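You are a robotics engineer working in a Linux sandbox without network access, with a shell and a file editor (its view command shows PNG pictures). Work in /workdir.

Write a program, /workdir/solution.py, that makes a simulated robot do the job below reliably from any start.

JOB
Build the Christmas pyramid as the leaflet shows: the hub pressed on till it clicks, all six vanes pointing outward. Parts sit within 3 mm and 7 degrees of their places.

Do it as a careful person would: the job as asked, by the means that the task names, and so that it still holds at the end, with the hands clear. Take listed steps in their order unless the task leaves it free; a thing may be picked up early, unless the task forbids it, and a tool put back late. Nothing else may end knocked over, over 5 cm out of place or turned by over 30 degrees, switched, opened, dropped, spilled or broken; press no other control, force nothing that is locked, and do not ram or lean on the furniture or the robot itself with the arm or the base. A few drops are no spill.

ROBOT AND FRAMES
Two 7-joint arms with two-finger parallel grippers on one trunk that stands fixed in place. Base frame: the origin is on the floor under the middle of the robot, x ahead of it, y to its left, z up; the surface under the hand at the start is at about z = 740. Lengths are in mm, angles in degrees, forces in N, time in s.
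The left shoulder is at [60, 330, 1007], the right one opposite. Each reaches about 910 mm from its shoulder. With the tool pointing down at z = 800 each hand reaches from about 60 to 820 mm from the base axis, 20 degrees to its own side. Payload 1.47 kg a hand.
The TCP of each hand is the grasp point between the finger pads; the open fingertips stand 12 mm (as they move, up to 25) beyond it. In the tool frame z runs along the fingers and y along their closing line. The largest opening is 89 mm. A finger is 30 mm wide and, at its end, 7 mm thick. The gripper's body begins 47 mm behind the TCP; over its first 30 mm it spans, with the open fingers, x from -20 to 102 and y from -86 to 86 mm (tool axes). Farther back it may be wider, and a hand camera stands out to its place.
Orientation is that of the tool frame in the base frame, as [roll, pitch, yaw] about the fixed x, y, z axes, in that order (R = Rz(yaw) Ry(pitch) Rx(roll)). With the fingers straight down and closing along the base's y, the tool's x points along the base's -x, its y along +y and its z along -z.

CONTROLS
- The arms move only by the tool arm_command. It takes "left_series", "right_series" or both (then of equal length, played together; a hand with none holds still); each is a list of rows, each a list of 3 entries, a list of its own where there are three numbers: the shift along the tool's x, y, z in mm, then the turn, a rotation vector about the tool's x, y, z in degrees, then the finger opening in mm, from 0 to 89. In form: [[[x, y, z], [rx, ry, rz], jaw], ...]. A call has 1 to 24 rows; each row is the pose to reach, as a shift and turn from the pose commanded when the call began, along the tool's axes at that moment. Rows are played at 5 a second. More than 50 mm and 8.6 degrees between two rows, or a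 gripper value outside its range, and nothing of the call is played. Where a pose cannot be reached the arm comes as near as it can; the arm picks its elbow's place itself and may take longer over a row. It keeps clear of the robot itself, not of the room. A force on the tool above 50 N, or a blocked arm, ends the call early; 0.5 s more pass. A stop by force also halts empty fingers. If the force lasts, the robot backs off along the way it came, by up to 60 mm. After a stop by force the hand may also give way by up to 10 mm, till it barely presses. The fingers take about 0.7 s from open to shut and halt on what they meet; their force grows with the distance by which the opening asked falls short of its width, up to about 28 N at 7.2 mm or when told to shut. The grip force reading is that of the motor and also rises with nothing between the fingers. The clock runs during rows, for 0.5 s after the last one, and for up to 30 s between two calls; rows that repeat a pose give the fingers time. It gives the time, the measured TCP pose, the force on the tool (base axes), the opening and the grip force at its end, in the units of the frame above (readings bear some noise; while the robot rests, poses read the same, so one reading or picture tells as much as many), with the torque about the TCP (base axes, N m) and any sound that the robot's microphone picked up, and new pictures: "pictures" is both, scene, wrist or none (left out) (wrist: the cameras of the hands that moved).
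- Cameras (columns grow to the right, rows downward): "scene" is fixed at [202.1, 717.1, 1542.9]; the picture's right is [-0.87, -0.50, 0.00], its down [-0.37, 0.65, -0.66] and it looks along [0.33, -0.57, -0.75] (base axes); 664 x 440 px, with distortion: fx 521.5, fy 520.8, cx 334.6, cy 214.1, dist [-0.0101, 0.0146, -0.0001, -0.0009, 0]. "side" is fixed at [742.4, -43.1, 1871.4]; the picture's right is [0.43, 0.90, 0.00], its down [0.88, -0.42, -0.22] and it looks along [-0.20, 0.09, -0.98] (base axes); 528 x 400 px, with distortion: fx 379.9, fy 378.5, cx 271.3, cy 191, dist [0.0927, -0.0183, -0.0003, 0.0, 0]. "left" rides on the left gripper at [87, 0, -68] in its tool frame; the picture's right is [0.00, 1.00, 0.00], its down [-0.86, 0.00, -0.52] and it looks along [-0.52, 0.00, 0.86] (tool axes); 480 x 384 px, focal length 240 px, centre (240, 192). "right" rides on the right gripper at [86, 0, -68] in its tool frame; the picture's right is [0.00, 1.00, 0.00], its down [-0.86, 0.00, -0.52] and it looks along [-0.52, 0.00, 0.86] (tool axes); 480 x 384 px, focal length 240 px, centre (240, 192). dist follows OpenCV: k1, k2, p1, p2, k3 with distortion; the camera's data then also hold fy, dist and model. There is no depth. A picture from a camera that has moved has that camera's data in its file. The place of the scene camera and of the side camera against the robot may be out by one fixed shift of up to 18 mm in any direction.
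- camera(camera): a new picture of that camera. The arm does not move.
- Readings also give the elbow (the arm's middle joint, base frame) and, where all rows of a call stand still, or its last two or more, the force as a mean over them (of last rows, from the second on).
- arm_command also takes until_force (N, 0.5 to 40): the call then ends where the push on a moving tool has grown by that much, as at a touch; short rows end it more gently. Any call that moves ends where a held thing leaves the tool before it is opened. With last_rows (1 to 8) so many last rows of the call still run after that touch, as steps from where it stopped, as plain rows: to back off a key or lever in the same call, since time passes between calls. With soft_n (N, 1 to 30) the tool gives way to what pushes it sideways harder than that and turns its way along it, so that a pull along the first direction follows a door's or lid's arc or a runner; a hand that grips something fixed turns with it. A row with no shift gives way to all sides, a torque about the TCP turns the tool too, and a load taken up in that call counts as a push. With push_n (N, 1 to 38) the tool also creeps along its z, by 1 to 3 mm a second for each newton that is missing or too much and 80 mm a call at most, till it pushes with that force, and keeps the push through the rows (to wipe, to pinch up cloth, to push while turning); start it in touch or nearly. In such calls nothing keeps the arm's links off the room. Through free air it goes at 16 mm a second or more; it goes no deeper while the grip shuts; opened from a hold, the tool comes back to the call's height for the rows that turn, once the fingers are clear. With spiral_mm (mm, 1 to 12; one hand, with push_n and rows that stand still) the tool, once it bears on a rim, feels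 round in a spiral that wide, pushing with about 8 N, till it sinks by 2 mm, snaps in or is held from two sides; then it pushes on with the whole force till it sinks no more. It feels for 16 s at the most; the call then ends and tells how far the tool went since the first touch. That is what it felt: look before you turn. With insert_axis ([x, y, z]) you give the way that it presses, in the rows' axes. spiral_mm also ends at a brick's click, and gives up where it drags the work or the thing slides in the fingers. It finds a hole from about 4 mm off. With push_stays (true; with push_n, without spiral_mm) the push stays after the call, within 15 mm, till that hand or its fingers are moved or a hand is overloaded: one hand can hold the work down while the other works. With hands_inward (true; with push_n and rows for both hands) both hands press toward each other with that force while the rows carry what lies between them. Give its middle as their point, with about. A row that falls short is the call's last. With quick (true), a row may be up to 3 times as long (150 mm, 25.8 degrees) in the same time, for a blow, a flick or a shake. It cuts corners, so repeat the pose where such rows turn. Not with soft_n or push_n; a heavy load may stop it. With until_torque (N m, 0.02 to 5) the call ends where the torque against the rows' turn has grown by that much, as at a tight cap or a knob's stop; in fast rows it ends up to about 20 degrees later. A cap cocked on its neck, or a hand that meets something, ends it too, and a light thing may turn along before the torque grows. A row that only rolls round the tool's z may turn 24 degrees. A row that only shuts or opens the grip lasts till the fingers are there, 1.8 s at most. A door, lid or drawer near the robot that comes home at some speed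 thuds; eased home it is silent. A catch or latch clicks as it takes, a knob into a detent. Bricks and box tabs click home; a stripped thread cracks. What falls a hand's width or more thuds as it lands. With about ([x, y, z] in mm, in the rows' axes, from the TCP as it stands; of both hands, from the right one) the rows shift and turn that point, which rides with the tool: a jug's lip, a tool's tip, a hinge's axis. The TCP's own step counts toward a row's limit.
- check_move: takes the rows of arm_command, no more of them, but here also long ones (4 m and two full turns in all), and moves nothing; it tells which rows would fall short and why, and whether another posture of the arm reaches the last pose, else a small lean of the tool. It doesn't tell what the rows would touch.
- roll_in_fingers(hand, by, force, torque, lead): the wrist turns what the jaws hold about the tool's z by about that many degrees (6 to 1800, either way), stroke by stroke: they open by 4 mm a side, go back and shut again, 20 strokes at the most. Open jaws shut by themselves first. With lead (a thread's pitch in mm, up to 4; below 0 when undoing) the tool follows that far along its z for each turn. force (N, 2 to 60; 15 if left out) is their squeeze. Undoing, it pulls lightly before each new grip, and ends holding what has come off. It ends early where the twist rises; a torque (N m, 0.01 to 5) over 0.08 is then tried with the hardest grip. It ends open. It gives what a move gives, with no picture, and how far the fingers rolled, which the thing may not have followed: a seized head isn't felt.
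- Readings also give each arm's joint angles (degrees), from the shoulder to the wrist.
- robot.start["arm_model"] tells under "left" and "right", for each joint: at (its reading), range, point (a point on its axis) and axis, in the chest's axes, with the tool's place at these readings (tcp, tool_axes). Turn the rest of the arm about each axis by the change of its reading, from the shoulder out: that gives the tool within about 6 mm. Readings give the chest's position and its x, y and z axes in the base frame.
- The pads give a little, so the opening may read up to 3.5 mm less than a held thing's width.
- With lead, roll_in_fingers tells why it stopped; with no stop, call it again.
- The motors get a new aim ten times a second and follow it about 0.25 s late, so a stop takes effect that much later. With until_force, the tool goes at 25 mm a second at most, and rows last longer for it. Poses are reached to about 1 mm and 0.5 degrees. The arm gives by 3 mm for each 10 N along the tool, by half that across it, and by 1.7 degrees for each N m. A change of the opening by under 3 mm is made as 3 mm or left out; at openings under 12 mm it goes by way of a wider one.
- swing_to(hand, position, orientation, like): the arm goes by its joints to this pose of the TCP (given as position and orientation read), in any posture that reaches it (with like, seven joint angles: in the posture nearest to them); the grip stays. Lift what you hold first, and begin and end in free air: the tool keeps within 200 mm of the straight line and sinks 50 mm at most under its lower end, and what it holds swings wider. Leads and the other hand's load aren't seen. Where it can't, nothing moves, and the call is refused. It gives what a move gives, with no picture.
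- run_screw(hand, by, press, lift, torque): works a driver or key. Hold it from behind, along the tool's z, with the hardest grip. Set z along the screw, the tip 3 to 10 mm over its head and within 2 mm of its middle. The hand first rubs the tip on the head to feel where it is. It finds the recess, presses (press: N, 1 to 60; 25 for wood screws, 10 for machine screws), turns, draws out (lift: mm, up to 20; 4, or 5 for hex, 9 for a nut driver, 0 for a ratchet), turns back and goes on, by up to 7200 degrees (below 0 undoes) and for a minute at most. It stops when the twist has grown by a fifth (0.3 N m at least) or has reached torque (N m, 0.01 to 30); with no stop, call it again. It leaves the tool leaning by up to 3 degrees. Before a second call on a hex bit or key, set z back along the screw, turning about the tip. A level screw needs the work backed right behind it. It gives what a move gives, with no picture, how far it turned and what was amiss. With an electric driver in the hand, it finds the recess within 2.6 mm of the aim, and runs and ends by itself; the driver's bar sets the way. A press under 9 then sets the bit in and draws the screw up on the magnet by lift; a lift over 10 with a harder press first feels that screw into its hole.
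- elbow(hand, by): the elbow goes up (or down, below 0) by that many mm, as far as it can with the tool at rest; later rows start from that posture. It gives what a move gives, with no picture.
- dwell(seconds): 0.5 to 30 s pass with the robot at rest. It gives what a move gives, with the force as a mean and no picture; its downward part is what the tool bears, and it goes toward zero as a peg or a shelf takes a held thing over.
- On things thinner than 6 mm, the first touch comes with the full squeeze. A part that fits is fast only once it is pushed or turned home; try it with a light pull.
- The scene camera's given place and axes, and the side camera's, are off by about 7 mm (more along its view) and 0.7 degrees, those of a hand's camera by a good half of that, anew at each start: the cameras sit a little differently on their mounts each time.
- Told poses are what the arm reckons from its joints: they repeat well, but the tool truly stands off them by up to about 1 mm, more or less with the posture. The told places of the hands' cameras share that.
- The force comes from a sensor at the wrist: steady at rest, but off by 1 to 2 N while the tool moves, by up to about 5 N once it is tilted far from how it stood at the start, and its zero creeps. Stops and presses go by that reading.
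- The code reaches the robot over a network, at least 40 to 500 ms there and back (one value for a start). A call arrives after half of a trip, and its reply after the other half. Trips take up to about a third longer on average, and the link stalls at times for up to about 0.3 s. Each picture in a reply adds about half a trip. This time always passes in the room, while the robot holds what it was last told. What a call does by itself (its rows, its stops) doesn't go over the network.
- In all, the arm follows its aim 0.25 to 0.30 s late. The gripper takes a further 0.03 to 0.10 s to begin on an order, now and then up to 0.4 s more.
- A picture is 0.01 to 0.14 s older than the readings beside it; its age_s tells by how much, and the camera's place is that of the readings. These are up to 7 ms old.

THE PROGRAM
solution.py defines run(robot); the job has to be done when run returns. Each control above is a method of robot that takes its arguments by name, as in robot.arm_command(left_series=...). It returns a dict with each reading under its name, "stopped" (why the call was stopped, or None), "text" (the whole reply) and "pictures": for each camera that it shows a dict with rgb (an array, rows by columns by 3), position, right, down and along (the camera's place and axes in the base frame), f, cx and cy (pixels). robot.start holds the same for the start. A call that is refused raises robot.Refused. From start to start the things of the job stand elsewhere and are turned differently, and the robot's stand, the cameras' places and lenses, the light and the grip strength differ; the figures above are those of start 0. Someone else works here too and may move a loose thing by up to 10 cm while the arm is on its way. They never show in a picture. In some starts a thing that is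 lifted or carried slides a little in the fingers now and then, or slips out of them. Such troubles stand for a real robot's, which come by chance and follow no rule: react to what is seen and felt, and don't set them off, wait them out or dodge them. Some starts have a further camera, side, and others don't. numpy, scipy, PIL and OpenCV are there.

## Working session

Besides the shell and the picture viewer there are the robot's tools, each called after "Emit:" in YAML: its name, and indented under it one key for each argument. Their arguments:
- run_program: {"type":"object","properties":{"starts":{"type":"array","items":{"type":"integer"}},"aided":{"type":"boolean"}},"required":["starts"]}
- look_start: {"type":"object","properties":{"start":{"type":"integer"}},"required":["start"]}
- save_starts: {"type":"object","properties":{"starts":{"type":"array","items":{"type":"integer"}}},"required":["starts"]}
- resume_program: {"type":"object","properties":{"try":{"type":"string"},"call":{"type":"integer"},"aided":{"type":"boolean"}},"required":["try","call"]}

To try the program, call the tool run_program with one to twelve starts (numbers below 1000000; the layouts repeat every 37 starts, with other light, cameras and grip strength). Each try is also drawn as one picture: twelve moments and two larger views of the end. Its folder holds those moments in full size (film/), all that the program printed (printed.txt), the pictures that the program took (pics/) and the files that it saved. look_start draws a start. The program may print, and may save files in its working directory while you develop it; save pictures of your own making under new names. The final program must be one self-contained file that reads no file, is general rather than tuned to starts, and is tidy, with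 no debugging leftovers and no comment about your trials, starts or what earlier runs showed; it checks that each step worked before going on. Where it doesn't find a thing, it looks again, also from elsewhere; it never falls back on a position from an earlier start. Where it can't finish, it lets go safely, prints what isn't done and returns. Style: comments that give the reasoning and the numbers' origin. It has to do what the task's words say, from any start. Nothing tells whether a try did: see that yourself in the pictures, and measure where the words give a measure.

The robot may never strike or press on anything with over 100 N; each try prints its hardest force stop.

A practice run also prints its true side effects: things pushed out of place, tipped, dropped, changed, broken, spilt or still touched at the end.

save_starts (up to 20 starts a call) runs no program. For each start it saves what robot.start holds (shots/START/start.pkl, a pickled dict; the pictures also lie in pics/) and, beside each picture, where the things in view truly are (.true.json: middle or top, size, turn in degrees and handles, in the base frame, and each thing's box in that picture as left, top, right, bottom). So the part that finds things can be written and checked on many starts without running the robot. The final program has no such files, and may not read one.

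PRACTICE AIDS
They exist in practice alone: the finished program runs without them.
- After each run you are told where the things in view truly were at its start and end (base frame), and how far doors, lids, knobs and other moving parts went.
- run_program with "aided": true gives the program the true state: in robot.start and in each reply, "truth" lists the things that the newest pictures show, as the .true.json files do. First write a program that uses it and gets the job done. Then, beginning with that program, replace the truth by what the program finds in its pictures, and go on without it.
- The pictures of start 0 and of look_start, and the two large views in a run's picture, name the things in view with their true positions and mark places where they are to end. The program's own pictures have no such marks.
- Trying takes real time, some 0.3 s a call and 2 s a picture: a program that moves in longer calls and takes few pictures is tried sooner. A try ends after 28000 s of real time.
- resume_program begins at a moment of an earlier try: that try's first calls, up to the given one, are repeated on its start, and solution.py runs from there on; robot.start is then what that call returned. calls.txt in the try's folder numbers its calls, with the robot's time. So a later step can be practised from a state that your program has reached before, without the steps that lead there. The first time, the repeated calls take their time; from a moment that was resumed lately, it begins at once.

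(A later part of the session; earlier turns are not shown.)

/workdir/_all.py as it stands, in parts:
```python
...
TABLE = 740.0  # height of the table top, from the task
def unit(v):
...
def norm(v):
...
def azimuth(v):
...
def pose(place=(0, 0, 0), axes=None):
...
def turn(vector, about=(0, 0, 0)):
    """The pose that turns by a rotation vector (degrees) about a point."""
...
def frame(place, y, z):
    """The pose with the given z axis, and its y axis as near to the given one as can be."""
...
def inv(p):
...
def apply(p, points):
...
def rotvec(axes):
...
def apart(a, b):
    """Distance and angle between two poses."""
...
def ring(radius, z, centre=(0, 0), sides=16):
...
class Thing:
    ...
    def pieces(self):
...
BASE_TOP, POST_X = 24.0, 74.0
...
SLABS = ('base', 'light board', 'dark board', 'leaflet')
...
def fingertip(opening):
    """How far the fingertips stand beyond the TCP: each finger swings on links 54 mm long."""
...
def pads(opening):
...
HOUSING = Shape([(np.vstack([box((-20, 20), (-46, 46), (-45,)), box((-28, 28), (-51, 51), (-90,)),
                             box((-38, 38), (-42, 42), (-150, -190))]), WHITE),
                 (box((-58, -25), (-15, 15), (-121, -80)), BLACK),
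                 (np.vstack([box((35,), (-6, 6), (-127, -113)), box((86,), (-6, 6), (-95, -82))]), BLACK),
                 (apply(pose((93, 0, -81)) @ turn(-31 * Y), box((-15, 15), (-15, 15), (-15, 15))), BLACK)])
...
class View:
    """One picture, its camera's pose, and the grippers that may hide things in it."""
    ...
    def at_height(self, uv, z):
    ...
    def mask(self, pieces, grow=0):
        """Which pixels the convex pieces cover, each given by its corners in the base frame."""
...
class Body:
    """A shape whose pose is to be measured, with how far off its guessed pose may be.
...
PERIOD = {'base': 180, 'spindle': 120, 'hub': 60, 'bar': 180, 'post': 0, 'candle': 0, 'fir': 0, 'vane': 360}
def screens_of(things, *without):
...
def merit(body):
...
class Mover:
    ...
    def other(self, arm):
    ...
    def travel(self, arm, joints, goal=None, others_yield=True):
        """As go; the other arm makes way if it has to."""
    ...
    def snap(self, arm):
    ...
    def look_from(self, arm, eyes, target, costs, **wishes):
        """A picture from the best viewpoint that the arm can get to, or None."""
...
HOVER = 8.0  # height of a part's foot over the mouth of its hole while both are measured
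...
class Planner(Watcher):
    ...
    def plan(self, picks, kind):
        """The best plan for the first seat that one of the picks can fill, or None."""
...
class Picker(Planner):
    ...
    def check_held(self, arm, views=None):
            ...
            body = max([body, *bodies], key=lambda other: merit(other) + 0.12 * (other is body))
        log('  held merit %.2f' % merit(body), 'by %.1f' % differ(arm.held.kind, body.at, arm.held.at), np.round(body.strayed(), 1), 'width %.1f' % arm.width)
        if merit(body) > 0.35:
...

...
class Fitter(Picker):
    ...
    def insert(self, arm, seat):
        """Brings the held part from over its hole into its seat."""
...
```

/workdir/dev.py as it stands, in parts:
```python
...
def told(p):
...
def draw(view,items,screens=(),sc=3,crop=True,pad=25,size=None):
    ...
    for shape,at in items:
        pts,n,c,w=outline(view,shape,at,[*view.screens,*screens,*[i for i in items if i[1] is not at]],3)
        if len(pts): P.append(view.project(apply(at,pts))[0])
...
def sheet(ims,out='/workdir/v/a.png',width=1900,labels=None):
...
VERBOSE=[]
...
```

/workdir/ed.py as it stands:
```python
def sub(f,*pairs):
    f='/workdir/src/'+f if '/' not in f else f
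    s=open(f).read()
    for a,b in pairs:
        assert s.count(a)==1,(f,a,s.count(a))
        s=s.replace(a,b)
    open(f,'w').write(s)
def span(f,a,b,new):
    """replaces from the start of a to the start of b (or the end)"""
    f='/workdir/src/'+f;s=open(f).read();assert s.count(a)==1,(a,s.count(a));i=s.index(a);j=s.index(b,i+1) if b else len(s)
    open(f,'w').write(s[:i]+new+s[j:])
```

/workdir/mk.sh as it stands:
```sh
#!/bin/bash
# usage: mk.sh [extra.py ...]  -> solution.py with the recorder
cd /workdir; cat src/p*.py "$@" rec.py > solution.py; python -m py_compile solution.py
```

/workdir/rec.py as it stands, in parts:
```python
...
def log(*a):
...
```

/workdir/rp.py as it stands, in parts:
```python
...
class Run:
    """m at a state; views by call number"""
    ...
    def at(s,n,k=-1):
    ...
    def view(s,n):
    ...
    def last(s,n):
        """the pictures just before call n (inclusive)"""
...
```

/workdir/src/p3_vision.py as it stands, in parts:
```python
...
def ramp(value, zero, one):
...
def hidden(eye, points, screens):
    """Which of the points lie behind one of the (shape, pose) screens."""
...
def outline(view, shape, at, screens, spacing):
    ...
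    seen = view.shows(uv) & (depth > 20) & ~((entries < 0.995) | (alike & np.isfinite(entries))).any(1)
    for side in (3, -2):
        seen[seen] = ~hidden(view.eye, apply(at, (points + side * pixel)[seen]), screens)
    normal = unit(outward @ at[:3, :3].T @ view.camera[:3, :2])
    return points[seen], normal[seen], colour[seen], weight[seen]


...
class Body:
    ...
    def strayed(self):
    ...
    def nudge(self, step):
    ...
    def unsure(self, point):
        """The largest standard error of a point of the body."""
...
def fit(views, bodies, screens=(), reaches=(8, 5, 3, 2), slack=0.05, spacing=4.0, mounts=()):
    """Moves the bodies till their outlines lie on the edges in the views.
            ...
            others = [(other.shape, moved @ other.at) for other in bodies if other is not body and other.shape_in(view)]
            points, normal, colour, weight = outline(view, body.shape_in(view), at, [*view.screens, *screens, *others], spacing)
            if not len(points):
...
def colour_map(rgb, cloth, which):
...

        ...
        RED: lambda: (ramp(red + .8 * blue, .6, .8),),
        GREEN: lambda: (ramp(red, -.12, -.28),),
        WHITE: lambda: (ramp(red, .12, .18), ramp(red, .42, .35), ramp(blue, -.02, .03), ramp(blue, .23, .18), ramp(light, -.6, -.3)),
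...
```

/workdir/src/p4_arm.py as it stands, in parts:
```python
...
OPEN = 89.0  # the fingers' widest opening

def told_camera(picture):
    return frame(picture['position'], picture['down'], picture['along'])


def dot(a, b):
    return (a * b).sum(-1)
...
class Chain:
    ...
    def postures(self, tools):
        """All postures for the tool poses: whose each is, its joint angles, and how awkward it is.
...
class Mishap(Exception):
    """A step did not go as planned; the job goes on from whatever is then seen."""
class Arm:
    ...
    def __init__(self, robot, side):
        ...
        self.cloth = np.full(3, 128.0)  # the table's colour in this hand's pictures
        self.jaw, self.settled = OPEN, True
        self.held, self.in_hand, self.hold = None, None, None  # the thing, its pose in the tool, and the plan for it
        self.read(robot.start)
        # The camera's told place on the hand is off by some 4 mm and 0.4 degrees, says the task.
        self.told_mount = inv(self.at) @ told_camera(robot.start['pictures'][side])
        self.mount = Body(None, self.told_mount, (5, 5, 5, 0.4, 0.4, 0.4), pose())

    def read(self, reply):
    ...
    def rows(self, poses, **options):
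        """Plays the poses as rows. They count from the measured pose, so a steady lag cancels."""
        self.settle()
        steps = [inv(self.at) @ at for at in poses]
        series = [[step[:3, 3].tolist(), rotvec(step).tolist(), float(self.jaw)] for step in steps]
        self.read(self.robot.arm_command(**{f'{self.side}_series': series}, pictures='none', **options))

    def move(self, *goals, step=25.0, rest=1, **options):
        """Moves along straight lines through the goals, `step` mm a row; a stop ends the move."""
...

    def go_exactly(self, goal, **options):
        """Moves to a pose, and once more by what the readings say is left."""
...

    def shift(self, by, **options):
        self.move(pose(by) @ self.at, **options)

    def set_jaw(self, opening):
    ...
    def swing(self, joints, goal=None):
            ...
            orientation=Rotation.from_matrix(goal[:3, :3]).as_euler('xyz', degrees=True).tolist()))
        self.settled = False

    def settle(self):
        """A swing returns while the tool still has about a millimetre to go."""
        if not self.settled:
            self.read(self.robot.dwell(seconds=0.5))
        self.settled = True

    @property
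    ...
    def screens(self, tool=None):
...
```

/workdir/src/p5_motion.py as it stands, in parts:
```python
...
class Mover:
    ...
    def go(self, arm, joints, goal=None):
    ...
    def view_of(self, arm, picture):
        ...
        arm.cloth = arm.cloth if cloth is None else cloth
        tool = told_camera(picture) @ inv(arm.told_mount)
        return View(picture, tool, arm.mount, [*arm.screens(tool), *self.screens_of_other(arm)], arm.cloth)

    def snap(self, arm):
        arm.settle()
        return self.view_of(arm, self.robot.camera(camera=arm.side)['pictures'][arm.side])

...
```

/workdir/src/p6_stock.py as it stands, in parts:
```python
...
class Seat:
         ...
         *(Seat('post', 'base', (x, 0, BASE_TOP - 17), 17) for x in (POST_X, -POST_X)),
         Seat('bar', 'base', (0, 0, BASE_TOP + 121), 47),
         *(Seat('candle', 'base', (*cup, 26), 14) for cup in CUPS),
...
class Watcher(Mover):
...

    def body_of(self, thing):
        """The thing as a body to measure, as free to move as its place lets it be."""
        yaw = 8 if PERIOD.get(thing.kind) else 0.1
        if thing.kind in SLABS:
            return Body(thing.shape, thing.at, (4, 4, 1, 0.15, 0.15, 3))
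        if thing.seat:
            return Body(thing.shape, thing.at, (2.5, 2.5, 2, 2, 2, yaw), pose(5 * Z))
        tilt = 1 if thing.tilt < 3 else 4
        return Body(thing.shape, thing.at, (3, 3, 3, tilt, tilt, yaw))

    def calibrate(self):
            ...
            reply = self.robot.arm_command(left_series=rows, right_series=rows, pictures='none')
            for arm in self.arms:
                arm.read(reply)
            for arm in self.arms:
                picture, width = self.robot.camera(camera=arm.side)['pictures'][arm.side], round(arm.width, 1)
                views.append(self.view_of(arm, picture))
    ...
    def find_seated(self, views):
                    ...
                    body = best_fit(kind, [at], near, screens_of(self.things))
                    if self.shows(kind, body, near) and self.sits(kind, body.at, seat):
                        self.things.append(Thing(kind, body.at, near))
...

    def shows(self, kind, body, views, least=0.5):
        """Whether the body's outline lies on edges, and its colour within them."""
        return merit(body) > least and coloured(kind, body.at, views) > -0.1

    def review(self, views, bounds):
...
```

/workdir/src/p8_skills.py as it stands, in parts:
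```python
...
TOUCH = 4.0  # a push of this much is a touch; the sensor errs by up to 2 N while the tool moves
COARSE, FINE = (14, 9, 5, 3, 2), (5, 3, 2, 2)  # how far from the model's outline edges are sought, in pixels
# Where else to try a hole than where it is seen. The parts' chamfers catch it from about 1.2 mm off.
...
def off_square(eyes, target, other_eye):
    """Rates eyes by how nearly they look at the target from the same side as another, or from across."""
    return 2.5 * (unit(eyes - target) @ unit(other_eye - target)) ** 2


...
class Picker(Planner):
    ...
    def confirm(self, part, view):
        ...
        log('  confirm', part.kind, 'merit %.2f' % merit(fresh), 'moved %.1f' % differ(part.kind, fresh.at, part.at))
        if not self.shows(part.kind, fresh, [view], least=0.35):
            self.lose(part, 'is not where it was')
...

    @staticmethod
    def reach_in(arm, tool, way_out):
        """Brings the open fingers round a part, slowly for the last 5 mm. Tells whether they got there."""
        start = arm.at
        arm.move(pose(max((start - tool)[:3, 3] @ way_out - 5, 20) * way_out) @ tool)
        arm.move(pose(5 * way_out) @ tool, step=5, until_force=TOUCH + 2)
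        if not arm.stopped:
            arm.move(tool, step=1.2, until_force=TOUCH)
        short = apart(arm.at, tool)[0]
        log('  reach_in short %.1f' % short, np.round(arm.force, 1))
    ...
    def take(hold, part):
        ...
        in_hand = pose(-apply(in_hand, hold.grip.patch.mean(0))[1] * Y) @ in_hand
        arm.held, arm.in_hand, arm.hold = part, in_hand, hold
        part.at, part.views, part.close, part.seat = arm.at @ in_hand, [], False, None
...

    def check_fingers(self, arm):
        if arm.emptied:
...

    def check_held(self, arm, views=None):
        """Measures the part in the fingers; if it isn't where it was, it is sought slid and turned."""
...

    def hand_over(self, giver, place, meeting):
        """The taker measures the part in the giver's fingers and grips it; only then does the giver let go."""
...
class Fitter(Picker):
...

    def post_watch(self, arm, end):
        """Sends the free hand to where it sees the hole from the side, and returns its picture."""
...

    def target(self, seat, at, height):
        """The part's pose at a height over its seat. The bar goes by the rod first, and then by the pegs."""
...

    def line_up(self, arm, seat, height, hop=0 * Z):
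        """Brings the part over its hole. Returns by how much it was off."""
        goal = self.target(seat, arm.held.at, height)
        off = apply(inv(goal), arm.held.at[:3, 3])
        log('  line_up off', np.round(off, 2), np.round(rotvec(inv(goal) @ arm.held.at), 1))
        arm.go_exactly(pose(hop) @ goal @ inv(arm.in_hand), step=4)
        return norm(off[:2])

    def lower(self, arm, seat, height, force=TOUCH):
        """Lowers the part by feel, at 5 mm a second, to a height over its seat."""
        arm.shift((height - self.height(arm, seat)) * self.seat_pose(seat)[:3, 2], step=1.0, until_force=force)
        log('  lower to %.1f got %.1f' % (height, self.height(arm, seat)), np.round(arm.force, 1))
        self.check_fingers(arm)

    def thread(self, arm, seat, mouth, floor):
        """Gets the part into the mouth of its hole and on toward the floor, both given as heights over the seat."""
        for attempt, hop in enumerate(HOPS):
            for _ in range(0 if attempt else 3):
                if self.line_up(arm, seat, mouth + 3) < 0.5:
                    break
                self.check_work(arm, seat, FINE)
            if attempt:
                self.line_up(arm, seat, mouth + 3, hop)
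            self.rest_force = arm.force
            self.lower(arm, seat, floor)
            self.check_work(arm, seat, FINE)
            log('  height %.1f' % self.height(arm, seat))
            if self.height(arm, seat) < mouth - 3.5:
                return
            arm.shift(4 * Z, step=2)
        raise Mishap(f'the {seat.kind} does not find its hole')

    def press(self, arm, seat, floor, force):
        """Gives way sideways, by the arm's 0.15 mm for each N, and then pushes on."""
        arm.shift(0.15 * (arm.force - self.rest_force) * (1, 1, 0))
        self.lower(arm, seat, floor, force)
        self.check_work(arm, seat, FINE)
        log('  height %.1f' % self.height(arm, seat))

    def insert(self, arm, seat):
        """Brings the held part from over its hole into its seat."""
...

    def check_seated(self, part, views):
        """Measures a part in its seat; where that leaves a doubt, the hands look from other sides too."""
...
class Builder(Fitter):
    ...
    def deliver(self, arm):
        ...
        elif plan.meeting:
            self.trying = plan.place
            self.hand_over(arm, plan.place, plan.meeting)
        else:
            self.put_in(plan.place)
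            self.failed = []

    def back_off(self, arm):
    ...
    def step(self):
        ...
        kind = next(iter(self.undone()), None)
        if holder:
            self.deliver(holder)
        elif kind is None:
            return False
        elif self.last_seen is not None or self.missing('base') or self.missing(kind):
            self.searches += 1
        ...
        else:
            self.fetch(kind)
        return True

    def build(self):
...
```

View /workdir/v/a.png

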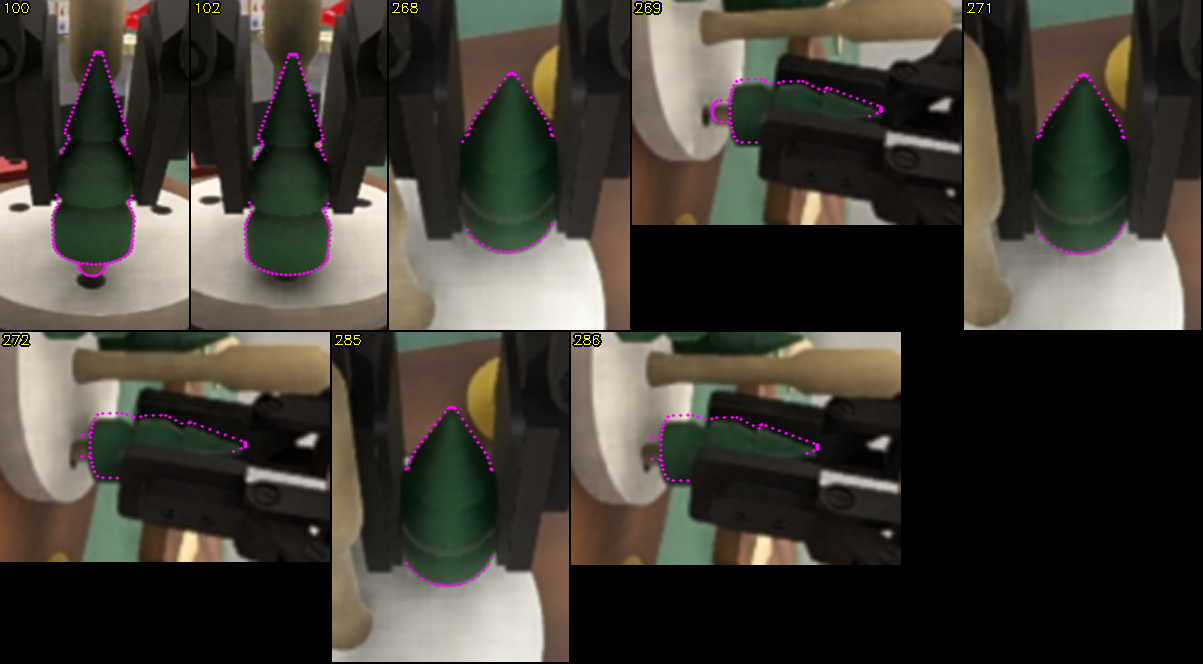

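```bash
cd /workdir && export OMP_NUM_THREADS=1 OPENBLAS_NUM_THREADS=1 && python - <<'E'
from ed import *
sub('p4_arm.py',
("""        self.told_mount = inv(self.at) @ told_camera(robot.start['pictures'][side])
        self.mount = Body(None, self.told_mount, (5, 5, 5, 0.4, 0.4, 0.4), pose())
""","""        told = robot.start['pictures'][side]
        self.mount = Body(None, inv(self.at) @ frame(told['position'], told['down'], told['along']), (5, 5, 5, 0.4, 0.4, 0.4), pose())
"""),
("""def told_camera(picture):
    return frame(picture['position'], picture['down'], picture['along'])


""",""),
("self.jaw, self.settled = OPEN, True","self.jaw, self.last_move = OPEN, None"),
("""        self.settle()
        steps =""","""        if self.last_move == 'swing':
            self.settle()
        steps ="""),
("pictures='none', **options))\n","pictures='none', **options))\n        self.last_move = 'rows'\n"),
("        self.settled = False\n","        self.last_move = 'swing'\n"),
('''        """A swing returns while the tool still has about a millimetre to go."""
        if not self.settled:
            self.read(self.robot.dwell(seconds=0.5))
        self.settled = True
''','''        """A swing returns while the tool still has about a millimetre to go, and rows with half of that."""
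        if self.last_move:
            stopped = self.stopped
            self.read(self.robot.dwell(seconds=0.5))
            self.last_move, self.stopped = None, stopped
'''))
sub('p5_motion.py',("""        tool = told_camera(picture) @ inv(arm.told_mount)
        return View(picture, tool, arm.mount, [*arm.screens(tool),""","""        return View(picture, arm.at, arm.mount, [*arm.screens(),"""),
("""        arm.settle()
        return self.view_of""","""        for either in self.arms:
            either.settle()
        return self.view_of"""))
E
cat > /tmp/g1.py <<'E'
import sys; sys.path.insert(0,'/workdir')
from rp import *
import matplotlib; matplotlib.use('Agg'); import matplotlib.pyplot as plt
fig,ax=plt.subplots(1,3,figsize=(15,4.5))
for a,run in zip(ax,('012_start9','012_start22','012_start2')):
    R=Run(run);P={'fir':[],'finger':[],'cloth':[]}
    for st in R.st:
        if st['label'].strip() not in('work','held merit') and not st['label'].startswith('  held') and not st['label'].startswith('  confirm'): continue
        m=R.at(st['n']);T=[t for t in m.things if t.kind=='fir']
        if sum(map(len,P['fir']))>60000: break
        for c in R.last(st['n']):
            v=R.view(c);r,l,b=np.moveaxis(np.log((v.rgb+6)/(v.cloth+6)),2,0);F=np.stack([r-l,l],-1)
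            er=lambda k:cv2.erode(k.astype(np.uint8),np.ones((7,7),np.uint8))>0
            H=[x.held for x in m.arms if x.held and x.held.kind=='fir']
            fg=v.mask([apply(at,c_) for sh,at in v.screens[:1] for c_ in sh.corners])
            if H: P['fir'].append(F[er(v.mask(H[0].pieces()[1:]))&~fg]); P['finger'].append(F[er(fg)&~v.mask(H[0].pieces(),3)][::3])
            g=v.at_height(np.stack(np.meshgrid(np.arange(480),np.arange(384)),-1),TABLE)
            on=((g[...,:2]>m.table[0]+20)&(g[...,:2]<m.table[1]-20)).all(-1)&~v.screened&~v.mask([p for t in m.things for p in t.pieces()],8)
            P['cloth'].append(F[on][::20])
    for k,c in (('cloth','b'),('finger','k'),('fir','g')):
        if P[k]: p=np.vstack(P[k]);p=p[np.random.rand(len(p))<8000/len(p)];a.plot(p[:,0],p[:,1],c+'.',ms=1,alpha=.4)
    a.set_xlim(-.6,.6);a.set_ylim(-2.6,.4);a.grid()
plt.tight_layout();plt.savefig('v/a.png',dpi=80)
E
python /tmp/g1.py
```

```text
Traceback (most recent call last):
  File "/tmp/g1.py", line 3, in <module>
    import matplotlib; matplotlib.use('Agg'); import matplotlib.pyplot as plt
    ^^^^^^^^^^^^^^^^^
ModuleNotFoundError: No module named 'matplotlib'
```

View /workdir/v/a.png

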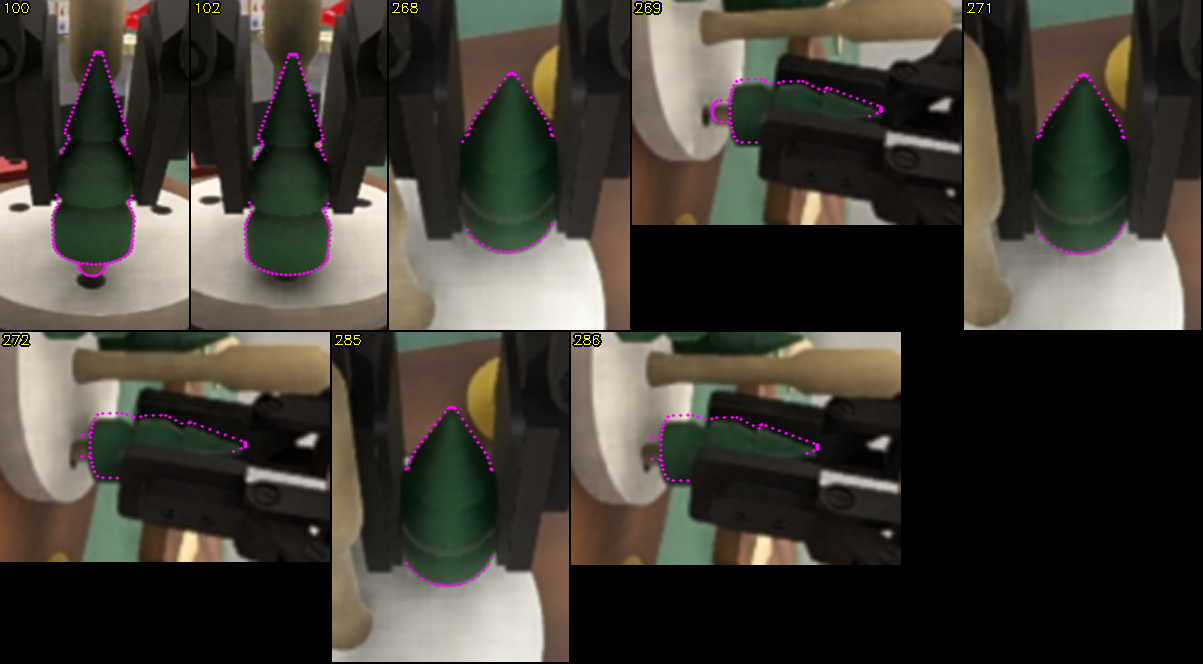

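```bash
cd /workdir && export OMP_NUM_THREADS=1 OPENBLAS_NUM_THREADS=1 && python - <<'E'
s=open('/tmp/g1.py').read()
s=s.replace("import matplotlib; matplotlib.use('Agg'); import matplotlib.pyplot as plt\nfig,ax=plt.subplots(1,3,figsize=(15,4.5))\n","ax=[0]*3\n")
s=s[:s.index("    for k,c in (('cloth'")]+'''    for k in P:
        if not P[k]: continue
        p=np.vstack(P[k]);out=[]
        for lo in (-2.4,-2,-1.6,-1.2,-.8,-.4):
            q=p[(p[:,1]>lo)&(p[:,1]<lo+.4),0]
            out.append('%.1f:%2.0f%% %5.2f %5.2f %5.2f'%(lo,100*len(q)/len(p),*np.percentile(q,(5,50,95))) if len(q)>.003*len(p) else ' '*27)
        print('%-6s'%k,' | '.join(out))
'''
open('/tmp/g1.py','w').write(s)
E
python /tmp/g1.py
```

```text
fir    -2.4: 2% -0.54 -0.26 -0.05 | -2.0: 7% -0.59 -0.25  0.27 | -1.6:20% -0.41 -0.15  0.24 | -1.2:39% -0.31 -0.18 -0.03 | -0.8:31% -0.32 -0.20 -0.11 |                            
finger -2.4: 7%  0.13  0.27  0.38 | -2.0:20%  0.16  0.28  0.38 | -1.6:43%  0.17  0.29  0.36 | -1.2:22%  0.23  0.28  0.31 | -0.8: 4%  0.24  0.27  0.30 |                            
cloth                              |                             | -1.6: 0%  0.45  0.55  0.82 | -1.2: 1%  0.03  0.57  0.79 | -0.8: 6% -0.01  0.55  0.63 | -0.4:63% -0.03 -0.00  0.04
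fir    -2.4: 3% -0.52 -0.31 -0.00 | -2.0: 7% -0.59 -0.21  0.06 | -1.6:23% -0.62 -0.18  0.09 | -1.2:28% -0.44 -0.17  0.14 | -0.8:32% -0.38 -0.22 -0.03 | -0.4: 7% -0.39 -0.28  0.07
finger -2.4: 6%  0.14  0.28  0.39 | -2.0:16%  0.13  0.28  0.37 | -1.6:44%  0.18  0.28  0.34 | -1.2:29%  0.23  0.26  0.29 | -0.8: 3%  0.23  0.24  0.26 |                            
cloth                              |                             |                             |                             | -0.8: 2% -0.04  0.00  0.05 | -0.4:68% -0.04 -0.01  0.04
fir    -2.4: 5% -0.48 -0.24  0.09 | -2.0:15% -0.47 -0.12  0.23 | -1.6:27% -0.39 -0.06  0.29 | -1.2:30% -0.43 -0.20 -0.01 | -0.8:19% -0.41 -0.29 -0.08 | -0.4: 1% -0.02  0.13  0.39
finger -2.4: 7%  0.19  0.28  0.36 | -2.0:23%  0.20  0.27  0.34 | -1.6:44%  0.20  0.27  0.32 | -1.2:22%  0.21  0.28  0.31 | -0.8: 2%  0.19  0.27  0.28 |                            
cloth                              |                             |                             |                             | -0.8: 2% -0.06  0.01  0.06 | -0.4:68% -0.04  0.00  0.04
```

```bash
cd /workdir && grep -E "review|MISHAP|search" runs/012_start9/log.txt | awk '$1>330' | cut -c1-100 | head -40; sed -n 80,135p src/p3b_search.py
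```

```text
336 MISHAP the fir does not find its hole
341 review base support 0.90 length 580
381 review light board support 0.98 length 508
396 review base support 0.73 length 1043
429 review light board support 0.92 length 495
471 MISHAP the post has slid in the fingers
476 review candle support 0.23 length 86
476 review base support 0.86 length 736
476 MISHAP something is no longer where it was
481 review base support 0.88 length 756
519 MISHAP the post is not in its seat
519 search ['post', 'candle']
528 review base support 0.82 length 1597
532 review base support 0.87 length 891
546 review base support 0.88 length 811
594 review base support 0.95 length 604
594 review candle support 0.12 length 64
594 MISHAP something is no longer where it was
644 search ['candle']
649 review base support 0.87 length 682
654 review light board support 0.99 length 670
706 review light board support 0.97 length 459
771 MISHAP the candle has slid in the fingers
778 review base support 0.68 length 683
783 MISHAP the candle has slid in the fingers
787 review base support 0.69 length 682
837 MISHAP the candle has slid in the fingers


@lru_cache(maxsize=None)
def patches(kind):
    """Even samples of the part's surface in its main colour, with normals as long as their share of it."""
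    shape, random = SHAPES[kind], np.random.default_rng(0)
    hulls = [hull for hull, colour in zip(shape.hulls, shape.colours) if colour == MAIN_COLOUR[kind]]
    corners = np.vstack([hull.points[hull.simplices] for hull in hulls])
    normals = np.vstack([hull.equations[:, :3] for hull in hulls])
    areas = norm(np.cross(corners[:, 1] - corners[:, 0], corners[:, 2] - corners[:, 0]))
    chosen = random.choice(len(areas), 3000, p=areas / areas.sum())
    points = (corners[chosen] * random.dirichlet((1, 1, 1), len(chosen))[..., None]).sum(1)
    outside = shape.gaps(points + 0.3 * normals[chosen]).min(1) > 0
    points, normals = points[outside], normals[chosen][outside]
    keep, far = [0], np.inf
    while len(keep) < 110:
        far = np.minimum(far, norm(points - points[keep[-1]]) + 4 * norm(normals - normals[keep[-1]]))
        keep.append(far.argmax())
    return points[keep], normals[keep] * 4 / len(keep)


def lying(kind):
    """How a part is turned when it lies on its side, as follows from its outline."""
    if kind == 'vane':
        return [turn(-7 * Y) @ turn(roll * X) for roll in (-86, 94)]
    return [turn({'fir': 95, 'spindle': 107}.get(kind, 90) * X)]


@lru_cache(maxsize=None)
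def attitudes(kind):
    """Orientations to try for a part: upright ones, lying ones, and random ones for all the rest."""
    yaws = [turn(yaw * Z) for yaw in range(0, 360, 8)]
    return (np.array(yaws[:1 if PERIOD[kind] < 180 else None])[:, :3, :3],
            np.array([yaw @ rest for yaw in yaws for rest in lying(kind)])[:, :3, :3],
            Rotation.random(2000 if kind == 'vane' else 200, random_state=0).as_matrix())


def cover(kind, axes, places, views, maps):
    """For many poses, how much of the part's colour the part would cover, less the rest that it would."""
    points, normals = patches(kind)
    turned = axes.transpose(0, 2, 1)
    world = points @ turned + places[:, None]
    score = 0
    for view, image in zip(views, maps):
        facing = np.maximum((unit(view.eye - world[:, 0])[:, None] @ axes)[:, 0] @ normals.T, 0)
        score = score + (facing * sample(image, view.project(world)[0], cv2.BORDER_CONSTANT)).sum(1)
    sunk = TABLE - 3 - world[..., 2].min(1)
    return score / len(views) - 0.03 * np.maximum(sunk, 0)


def best_views(views, point, count):
    """The views that show a point largest, from directions that differ."""
    shown = []
    for view in views:
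        uv, depth = view.project(point)
        if depth > 50 and view.shows(uv, 10) and not view.screened[int(uv[1]), int(uv[0])]:
```

```bash
cd /workdir && export OMP_NUM_THREADS=1 OPENBLAS_NUM_THREADS=1 && cat > /tmp/s1.py <<'E'
import sys; sys.path.insert(0,'/workdir')
from rp import *
R=Run('012_start9');ims=[]
for n in (476,594):
    m=R.at(n,0);v=R.view(R.last(n)[-1]);T=[t for t in m.things if t.kind=='candle']
    ims.append(draw(v,[(t.shape,t.at) for t in T],screens_of(m.things,*T),size=420,pad=30))
    print([np.round(t.middle) for t in T])
sheet(ims,width=1400)
E
python /tmp/s1.py
```

```text
[array([481., 462., 781.]), array([436., 393., 782.]), array([427., 453., 781.]), array([446., 334., 781.])]
[array([481., 462., 781.]), array([436., 393., 782.]), array([427., 453., 781.]), array([313., 188., 751.])]
```

View /workdir/v/a.png

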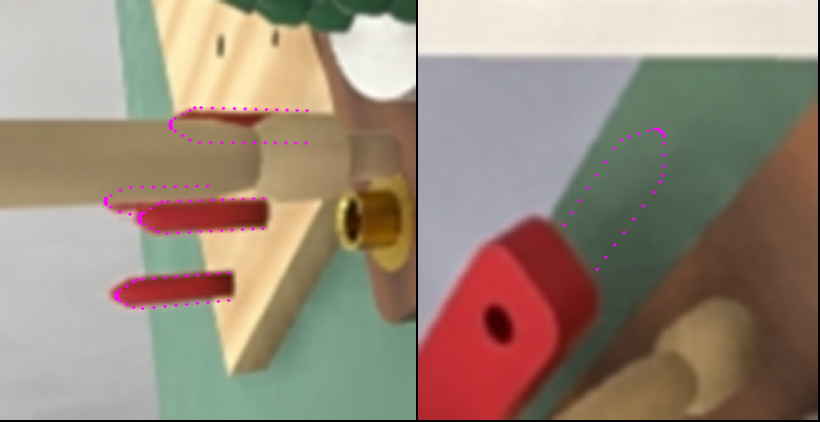

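```bash
cd /workdir && export OMP_NUM_THREADS=1 OPENBLAS_NUM_THREADS=1 && python - <<'E'
from ed import *
sub('p3_vision.py',
("GREEN: lambda: (ramp(red, -.12, -.28),),","GREEN: lambda: (ramp(red - .2 * ramp(light, -.7, -1.1), -.07, -.18),),"),
("""    for side in (3, -2):
        seen[seen] = ~hidden(view.eye, apply(at, (points + side * pixel)[seen]), screens)
""","""    # An edge needs some free pixels on both sides, but the surface that a part stands on is no screen.
    beside = points + 3 * pixel
    for spots, hiders in ((points - 2 * pixel, [*view.screens, *screens]), (beside, view.screens),
                          (beside + 7 * unit(eye - points), screens)):
        seen[seen] = ~hidden(view.eye, apply(at, spots[seen]), hiders)
"""),
("at, [*view.screens, *screens, *others], spacing)","at, [*screens, *others], spacing)"))
sub('p4_arm.py',
("        self.held, self.in_hand, self.hold = None, None, None  # the thing, its pose in the tool, and the plan for it\n",
"""        self.held, self.hold = None, None  # the thing in the fingers, and the plan for it
        self.in_hand, self.gripped = None, None  # its pose in the tool as last measured, and as it was gripped
"""))
span('p4_arm.py',"    def go_exactly","    def shift",'''    def come_down(self, goal):
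        """Comes to a pose from above, in two calls.

        The joints stick, which leaves the tool up to 0.8 mm short. The first call takes up that
        slack the way that the second call, and any move on downward, will need it.
        """
        if self.at[2, 3] < goal[2, 3] + 4.5:
            self.move(pose(6 * Z) @ goal, step=3)
        for height in (2.5, 0):
            self.move(pose(height * Z) @ goal, step=4)

''')
sub('p6_stock.py',
("Seat('bar', 'base', (0, 0, BASE_TOP + 121), 47)","Seat('bar', 'base', (0, 0, BASE_TOP + 120.5), 47.5)"),
("""    def shows(self, kind, body, views, least=0.5):
        \"\"\"Whether the body's outline lies on edges, and its colour within them.\"\"\"
        return merit(body) > least and coloured(kind, body.at, views) > -0.1
""","""    @staticmethod
    def shows(kind, body, views, others, least=0.5):
        \"\"\"Whether the body's outline lies on edges, and its colour within them where no other thing is.\"\"\"
        return merit(body) > least and coloured(kind, body.at, views, others) > -0.1
"""),
("self.shows(kind, body, near) and","self.shows(kind, body, near, self.things) and"),
("""    def body_of(self, thing):
        \"\"\"The thing as a body to measure, as free to move as its place lets it be.\"\"\"
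        yaw = 8 if PERIOD.get(thing.kind) else 0.1
        if thing.kind in SLABS:
            return Body(thing.shape, thing.at, (4, 4, 1, 0.15, 0.15, 3))
        if thing.seat:
            return Body(thing.shape, thing.at, (2.5, 2.5, 2, 2, 2, yaw), pose(5 * Z))
""","""    @staticmethod
    def body_of(thing, doubt=1.0):
        \"\"\"The thing as a body to measure, as free to move as its place lets it be.\"\"\"
        yaw = 8 if PERIOD.get(thing.kind) else 0.1
        if thing.kind in SLABS:
            return Body(thing.shape, thing.at, doubt * np.array((4, 4, 1.5, 0.15, 0.15, 3)))
        if thing.seat:
            return Body(thing.shape, thing.at, doubt * np.array((2.5, 2.5, 2, 2, 2, yaw)), pose(5 * Z))
"""),
("""        for arm in self.arms:
            out = np.sign(arm.chain.shoulder[1]) * Y
            if arm.jaw != OPEN:
""","""        for arm in self.arms:
            out = np.sign(arm.chain.shoulder[1]) * Y
            if arm.jaw != OPEN and not arm.held:
"""))
sub('p8_skills.py',
("self.shows(part.kind, fresh, [view], least=0.35)","self.shows(part.kind, fresh, [view], [thing for thing in self.things if thing is not part], least=0.35)"),
("arm.held, arm.in_hand, arm.hold = part, in_hand, hold","arm.held, arm.in_hand, arm.gripped, arm.hold = part, in_hand, in_hand, hold"))
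span('p8_skills.py',"    @staticmethod\n    def held_body","    def check_fingers",'''    @staticmethod
    def held_body(arm, slid=False):
        """A held part is as it was gripped, unless it has slid; that it does in the plane of the pads."""
        body = Body(arm.held.shape, arm.at @ arm.gripped, (3, 0.7, 3, 1.5, 7, 1.5) if slid else (0.6, 0.4, 0.6, 0.7, 0.9, 0.7),
                    inv(arm.gripped) @ pose((fingertip(arm.width) - 10) * Z))
        body.at = arm.held.at.copy()
        return body

''')
span('p8_skills.py',"    def check_held","    def hand_over",'''    def measure(self, views, things, reaches, arm=None, doubt=1.0):
        """Measures built things together, and with them the part that an arm holds. Returns the bodies."""
        def attempt(held, reaches):
            return fit(views, [self.body_of(thing, doubt) for thing in things] + held, screens, reaches, slack=1.0, spacing=3)

        screens = screens_of(self.things, *things, arm and arm.held)
        bodies = attempt([self.held_body(arm)] if arm else [], reaches)
        if arm and merit(bodies[-1]) < 0.8:
            # That the part has slid is believed only if it makes a clearly better fit.
            slid = attempt([self.held_body(arm, slid=True)], COARSE)
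            if merit(slid[-1]) < 0.55:
                slid = max(slid, attempt([self.seek_in_fingers(arm, views)], FINE), key=lambda bodies: merit(bodies[-1]))
            if merit(slid[-1]) > max(merit(bodies[-1]) + 0.08, 0.4):
                log('  SLID %.2f -> %.2f' % (merit(bodies[-1]), merit(slid[-1])), np.round(slid[-1].strayed(), 1))
                bodies, arm.gripped = slid, inv(arm.at) @ slid[-1].at
        for thing, body in zip(things, bodies):
            if merit(body) > 0.35:
                self.update(thing, body.at)
        if arm and merit(bodies[-1]) > 0.35:
            arm.held.at, arm.in_hand = bodies[-1].at, inv(arm.at) @ bodies[-1].at
        return bodies

    def seek_in_fingers(self, arm, views):
        """The best fit of the held part from many guesses of how it has slid and turned."""
        bodies = []
        for step in itertools.product((-6, 0, 6), (0,), (0, 7), (0,), (-30, -14, 0, 14, 30), (0,)):
            body = self.held_body(arm, slid=True)
            body.nudge(np.array(step))
            body.guess = body.at
            bodies += fit(views, [body], screens_of(self.things, arm.held), (12, 7, 3, 2), slack=1.0, spacing=5)
        return max(bodies, key=merit)

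    def check_held(self, arm, views=None):
        self.check_fingers(arm)
        body = self.measure(views or [self.snap(arm)], [], FINE, arm)[0]
        log('  held merit %.2f' % merit(body), np.round(body.strayed(), 1), 'width %.1f' % arm.width)

''')
span('p8_skills.py',"    def post_watch","    def target",'''    def post_watch(self, arm, end, other_eye=None):
        """Sends the free hand to where it sees the hole from the side, and returns its picture."""
        helper, seat = self.other(arm), end.seat
        mouth = self.seat_pose(seat)[:3, 3] + seat.depth * Z
        hover = pose((seat.depth + HOVER) * Z) @ end.tool
        eyes = eyes_round(mouth, (125, 170, 230, 310), (12, 24, 37, 50))
        costs = (off_square(eyes, mouth, (hover @ arm.mount.at)[:3, 3] if other_eye is None else other_eye)
                 + norm(eyes - mouth) / 70 + 1.2 * np.abs(unit(eyes - mouth)[:, 2] - 0.5))
        sights = mouth + np.array([(0, 0, HOVER + 3), (0, 0, HOVER + 12), *(ring(5, 1, sides=4))])
        if helper.jaw != OPEN:
            helper.set_jaw(OPEN)
        return self.look_from(helper, eyes, mouth + 10 * Z, costs, sights=sights, keep_off=end.postures,
                              screens=[*arm.screens(hover), (HOUSING, hover)])

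    def both_views(self, arm):
        return [self.snap(arm)] + ([self.snap(self.other(arm))] if self.watching else [])

    def check_supports(self, seat, bodies):
        """Gives up a support whose outline is in view but does not lie on edges."""
        for thing, body in zip(self.supports(seat), bodies):
            if body.support < 0.3 and body.length > 120:
                self.lose(thing, 'is not where it was')

    def check_work(self, arm, seat, views=None):
        """Measures the held part together with what it goes into: widely in first views, else closely."""
        self.check_fingers(arm)
        bodies = self.measure(views or self.both_views(arm), self.supports(seat), COARSE if views else FINE, arm, 1.0 if views else 0.4)
        log('  work', np.round([merit(b) for b in bodies], 2), 'unsure %.2f %.2f' % (bodies[-1].unsure(0 * Z), bodies[0].unsure(seat.on_host[:3, 3])),
            'slip', np.round(bodies[-1].strayed(), 1), 'h %.1f' % self.height(arm, seat))
        self.check_supports(seat, bodies)
        distance, degrees = apart(inv(arm.in_hand), self.grasp)
        if distance > 6 or degrees > 7:
            raise Mishap(f'the {seat.kind} has slid in the fingers')

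''')
span('p8_skills.py',"    def line_up","    def check_seated",'''    def line_up(self, arm, seat, height, hop=0 * Z):
        goal = self.target(seat, arm.held.at, height)
        log('  line_up off', np.round(apply(inv(goal), arm.held.at[:3, 3]), 1), np.round(rotvec(inv(goal) @ arm.held.at), 1))
        arm.come_down(pose(hop) @ goal @ inv(arm.in_hand))

    def lower(self, arm, seat, height, force):
        """Lowers the part by feel, at 5 mm a second, to a height over its seat, and measures it there."""
        arm.shift((height - self.height(arm, seat)) * self.seat_pose(seat)[:3, 2], step=1.0, until_force=force)
        log('  lower to %.1f got %.1f' % (height, self.height(arm, seat)), np.round(arm.force, 1))
        self.check_work(arm, seat)

    def thread(self, arm, seat, mouth, floor):
        """Gets the part into the mouth of its hole and on toward the floor, both given as heights over the seat."""
        # The pads bear a twist of about 0.2 N m; the bar meets its pegs 74 mm from them.
        lever = POST_X if seat.kind == 'bar' else norm((apply(arm.at, (fingertip(arm.width) - 10) * Z) - arm.held.at[:3, 3])[:2])
        force = float(np.clip(200 / max(lever, 1), TOUCH, 7))
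        # One camera tells least about places along its own line of sight, so the first hops go that way.
        sight = turn(azimuth(arm.held.at[:3, 3] - (arm.at @ arm.mount.at)[:3, 3]) * Z)
        self.line_up(arm, seat, mouth + 8)
        self.check_work(arm, seat)
        for hop in HOPS:
            self.line_up(arm, seat, mouth + 2.5, apply(sight, hop))
            self.rest_force = arm.force
            self.lower(arm, seat, floor, force)
            if self.height(arm, seat) < mouth - 3.5:
                return
            arm.shift(4 * Z, step=2)
        raise Mishap(f'the {seat.kind} does not find its hole')

    def press(self, arm, seat, floor, force):
        """Gives way sideways, by the arm's 0.15 mm for each N, and then pushes on."""
        arm.shift(0.15 * (arm.force - self.rest_force) * (1, 1, 0))
        self.lower(arm, seat, floor, force)

    def insert(self, arm, seat):
        """Brings the held part from over its hole into its seat."""
        if seat.kind == 'bar':
            self.thread(arm, seat, seat.depth, 29)
            if self.height(arm, seat) > 32:
                self.press(arm, seat, 29, 15)
        self.thread(arm, seat, 16.4 if seat.kind == 'bar' else seat.depth, -2)
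        if seat.kind == 'hub':
            self.press(arm, seat, -15, 36)
        for force in (12, 20):
            if self.height(arm, seat) > 1.5:
                self.press(arm, seat, -4, force)

    def put_in(self, hold):
        arm, part, end, seat = hold.arm, hold.part, hold.end, hold.end.seat
        helper, planned = self.other(arm), self.seat_pose(seat)
        view = self.post_watch(arm, end)
        if view:
            bodies = self.measure([view], self.supports(seat), COARSE)
            log('  host', np.round([merit(b) for b in bodies], 2), np.round(bodies[0].strayed(), 1), 'eye', np.round(view.eye - end.at[:3, 3]))
            self.check_supports(seat, bodies)
            self.check_neighbours([view], planned[:3, 3])
            if apart(planned, self.seat_pose(seat))[0] > 6:
                return
        stood = helper.at
        self.travel(arm, end.postures[2], end.top)
        if apart(helper.at, stood)[0] > 5 or not view:
            view = self.post_watch(arm, end)
        self.watching, self.grasp = bool(view), hold.grasp
        arm.move(self.target(seat, part.at, seat.depth + HOVER + 12) @ inv(arm.in_hand), step=10)
        self.check_work(arm, seat, self.both_views(arm))
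        self.insert(arm, seat)
        part.seat = seat
        self.let_go(arm, hold.grip.release, end.way_out)
        self.check_seated(part, self.both_views(arm))
        self.failed = []

''')
sub('p8_skills.py',
("""            self.put_in(plan.place)
            self.failed = []
""","""            self.trying = plan.place
            self.put_in(plan.place)
"""),
("""    return 2.5 * (unit(eyes - target) @ unit(other_eye - target)) ** 2
""","""    return sum(1.5 * (unit((eyes - target) * axes) @ unit((other_eye - target) * axes)) ** 2 for axes in (1, X + Y))
"""),
("""        if holder:
            self.deliver(holder)
        elif kind is None:
            return False
        elif self.last_seen""","""        if kind is None:
            return False
        if self.last_seen"""),
("""        else:
            self.fetch(kind)
        return True""","""        elif holder and holder.held.kind == kind:
            self.deliver(holder)
        elif holder:
            self.lay_down(holder)
        else:
            self.fetch(kind)
        return True"""))
sub('/workdir/dev.py',("[*view.screens,*screens,*[i","[*screens,*[i"))
E
grep -n "outline(" src/*.py | cut -c1-120
cat > /tmp/r1.py <<'E'
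import sys; sys.path.insert(0,'/workdir')
from rp import *
import dev; dev.VERBOSE.append(1)
R=Run('012_start9')
for n in (84,88,100,132,141,254,269,272):
    m=R.at(n-4 if n not in (84,132) else n);a=[x for x in m.arms if x.held][0];ih=a.in_hand
    m=R.at(n);a.in_hand=a.gripped=ih;a.held.at=a.at@ih
    V=[R.view(c) for c in R.last(n)]
    b=m.measure(V,m.built('spindle') if n not in(84,132) else [],COARSE,a)
    print(n,len(V),np.round([merit(x) for x in b],2),np.round(b[-1].strayed(),1),np.round(b[0].strayed(),1))
E
python /tmp/r1.py
```

```text
src/p3_vision.py:94:def outline(view, shape, at, screens, spacing):
src/p3_vision.py:219:            points, normal, colour, weight = outline(view, body.shape_in(view), at, [*screens, *oth
84 1 [0.84] [ 1.5 -0.5  0.4 -0.2  0.2 -0.1] [ 1.5 -0.5  0.4 -0.2  0.2 -0.1]
88 1 [0.91 0.82] [ 1.5 -0.4  0.3 -0.2  0.1 -0.1] [-1.5 -1.3 -0.9 -0.   0.2  0. ]
100 1 [0.86 0.78] [ 1.7  0.1  0.3 -0.   0.4  0.1] [-1.2 -1.5 -0.9 -0.   0.2 -0. ]
132 1 [0.87] [ 1.3  0.6 -0.1  0.2  0.7  0.2] [ 1.3  0.6 -0.1  0.2  0.7  0.2]
141 2 [0.93 0.85] [ 1.5  0.7 -0.4  0.   0.9  0.3] [ 0.8 -1.7 -0.5 -0.2  0.1 -0. ]
254 2 [0.92 0.77] [-0.9 -0.2 -1.   0.1 -0.   0. ] [ 1.1  1.2  0.1  0.2  0.1 -0. ]
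269 2 [0.92 0.73] [-1.3 -0.1 -1.3  0.1 -0.2 -0. ] [ 1.1  1.5  0.2  0.3  0.1 -0. ]
   ! l touch
   ! r touch
   ! l touch
   ! r touch
272 2 [0.4  0.72] [-0.4 -0.  -2.  -0.2 -0.1 -0. ] [ 0.3  0.  -1.4 -2.8  0.7  1. ]
```

```bash
cd /workdir && export OMP_NUM_THREADS=1 OPENBLAS_NUM_THREADS=1 && python - <<'E'
from ed import *
span('p8_skills.py',"        def attempt(held, reaches)","        for thing, body in zip(things, bodies):\n            if merit(body) > 0.35",'''        def attempt(held, reaches, doubt):
            return fit(views, [self.body_of(thing, doubt) for thing in things] + held, screens, reaches, slack=1.0, spacing=3)

        def held(slid=False):
            return [self.held_body(arm, slid)] if arm else []

        screens = screens_of(self.things, *things, arm and arm.held)
        bodies = attempt(held(), reaches, doubt)
        if min(map(merit, bodies[:len(things)]), default=1) < 0.65:
            # A touch may have tipped a support as far as the play in its hole lets it.
            bodies = max(bodies, attempt(held(), WIDE, 2.0), key=lambda found: sum(map(merit, found)) + 0.05 * (found is bodies))
        if arm and merit(bodies[-1]) < 0.8:
            # That the part has slid is believed only if it makes a clearly better fit.
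            slid = attempt(held(slid=True), COARSE, 1.5)
            if merit(slid[-1]) < 0.55:
                slid = max(slid, attempt([self.seek_in_fingers(arm, views)], FINE, 1.5), key=lambda found: merit(found[-1]))
            if merit(slid[-1]) > max(merit(bodies[-1]) + 0.08, 0.4):
                log('  SLID %.2f -> %.2f' % (merit(bodies[-1]), merit(slid[-1])), np.round(slid[-1].strayed(), 1))
                bodies, arm.gripped = slid, inv(arm.at) @ slid[-1].at
''')
sub('p8_skills.py',("COARSE, FINE = (14, 9, 5, 3, 2), (5, 3, 2, 2)  # how far from the model's outline edges are sought, in pixels",
"# How far from the model's outline edges are sought, round by round, in pixels.\nWIDE, COARSE, FINE = (24, 16, 10, 6, 3, 2), (14, 9, 5, 3, 2), (5, 3, 2, 2)"))
E
python /tmp/r1.py | tail -1; ./mk.sh
```

```text
272 2 [0.47 0.73] [-0.3 -0.  -2.1 -0.1 -0.2 -0. ] [-0.2  0.  -1.3 -2.8  1.8  0.2]
```

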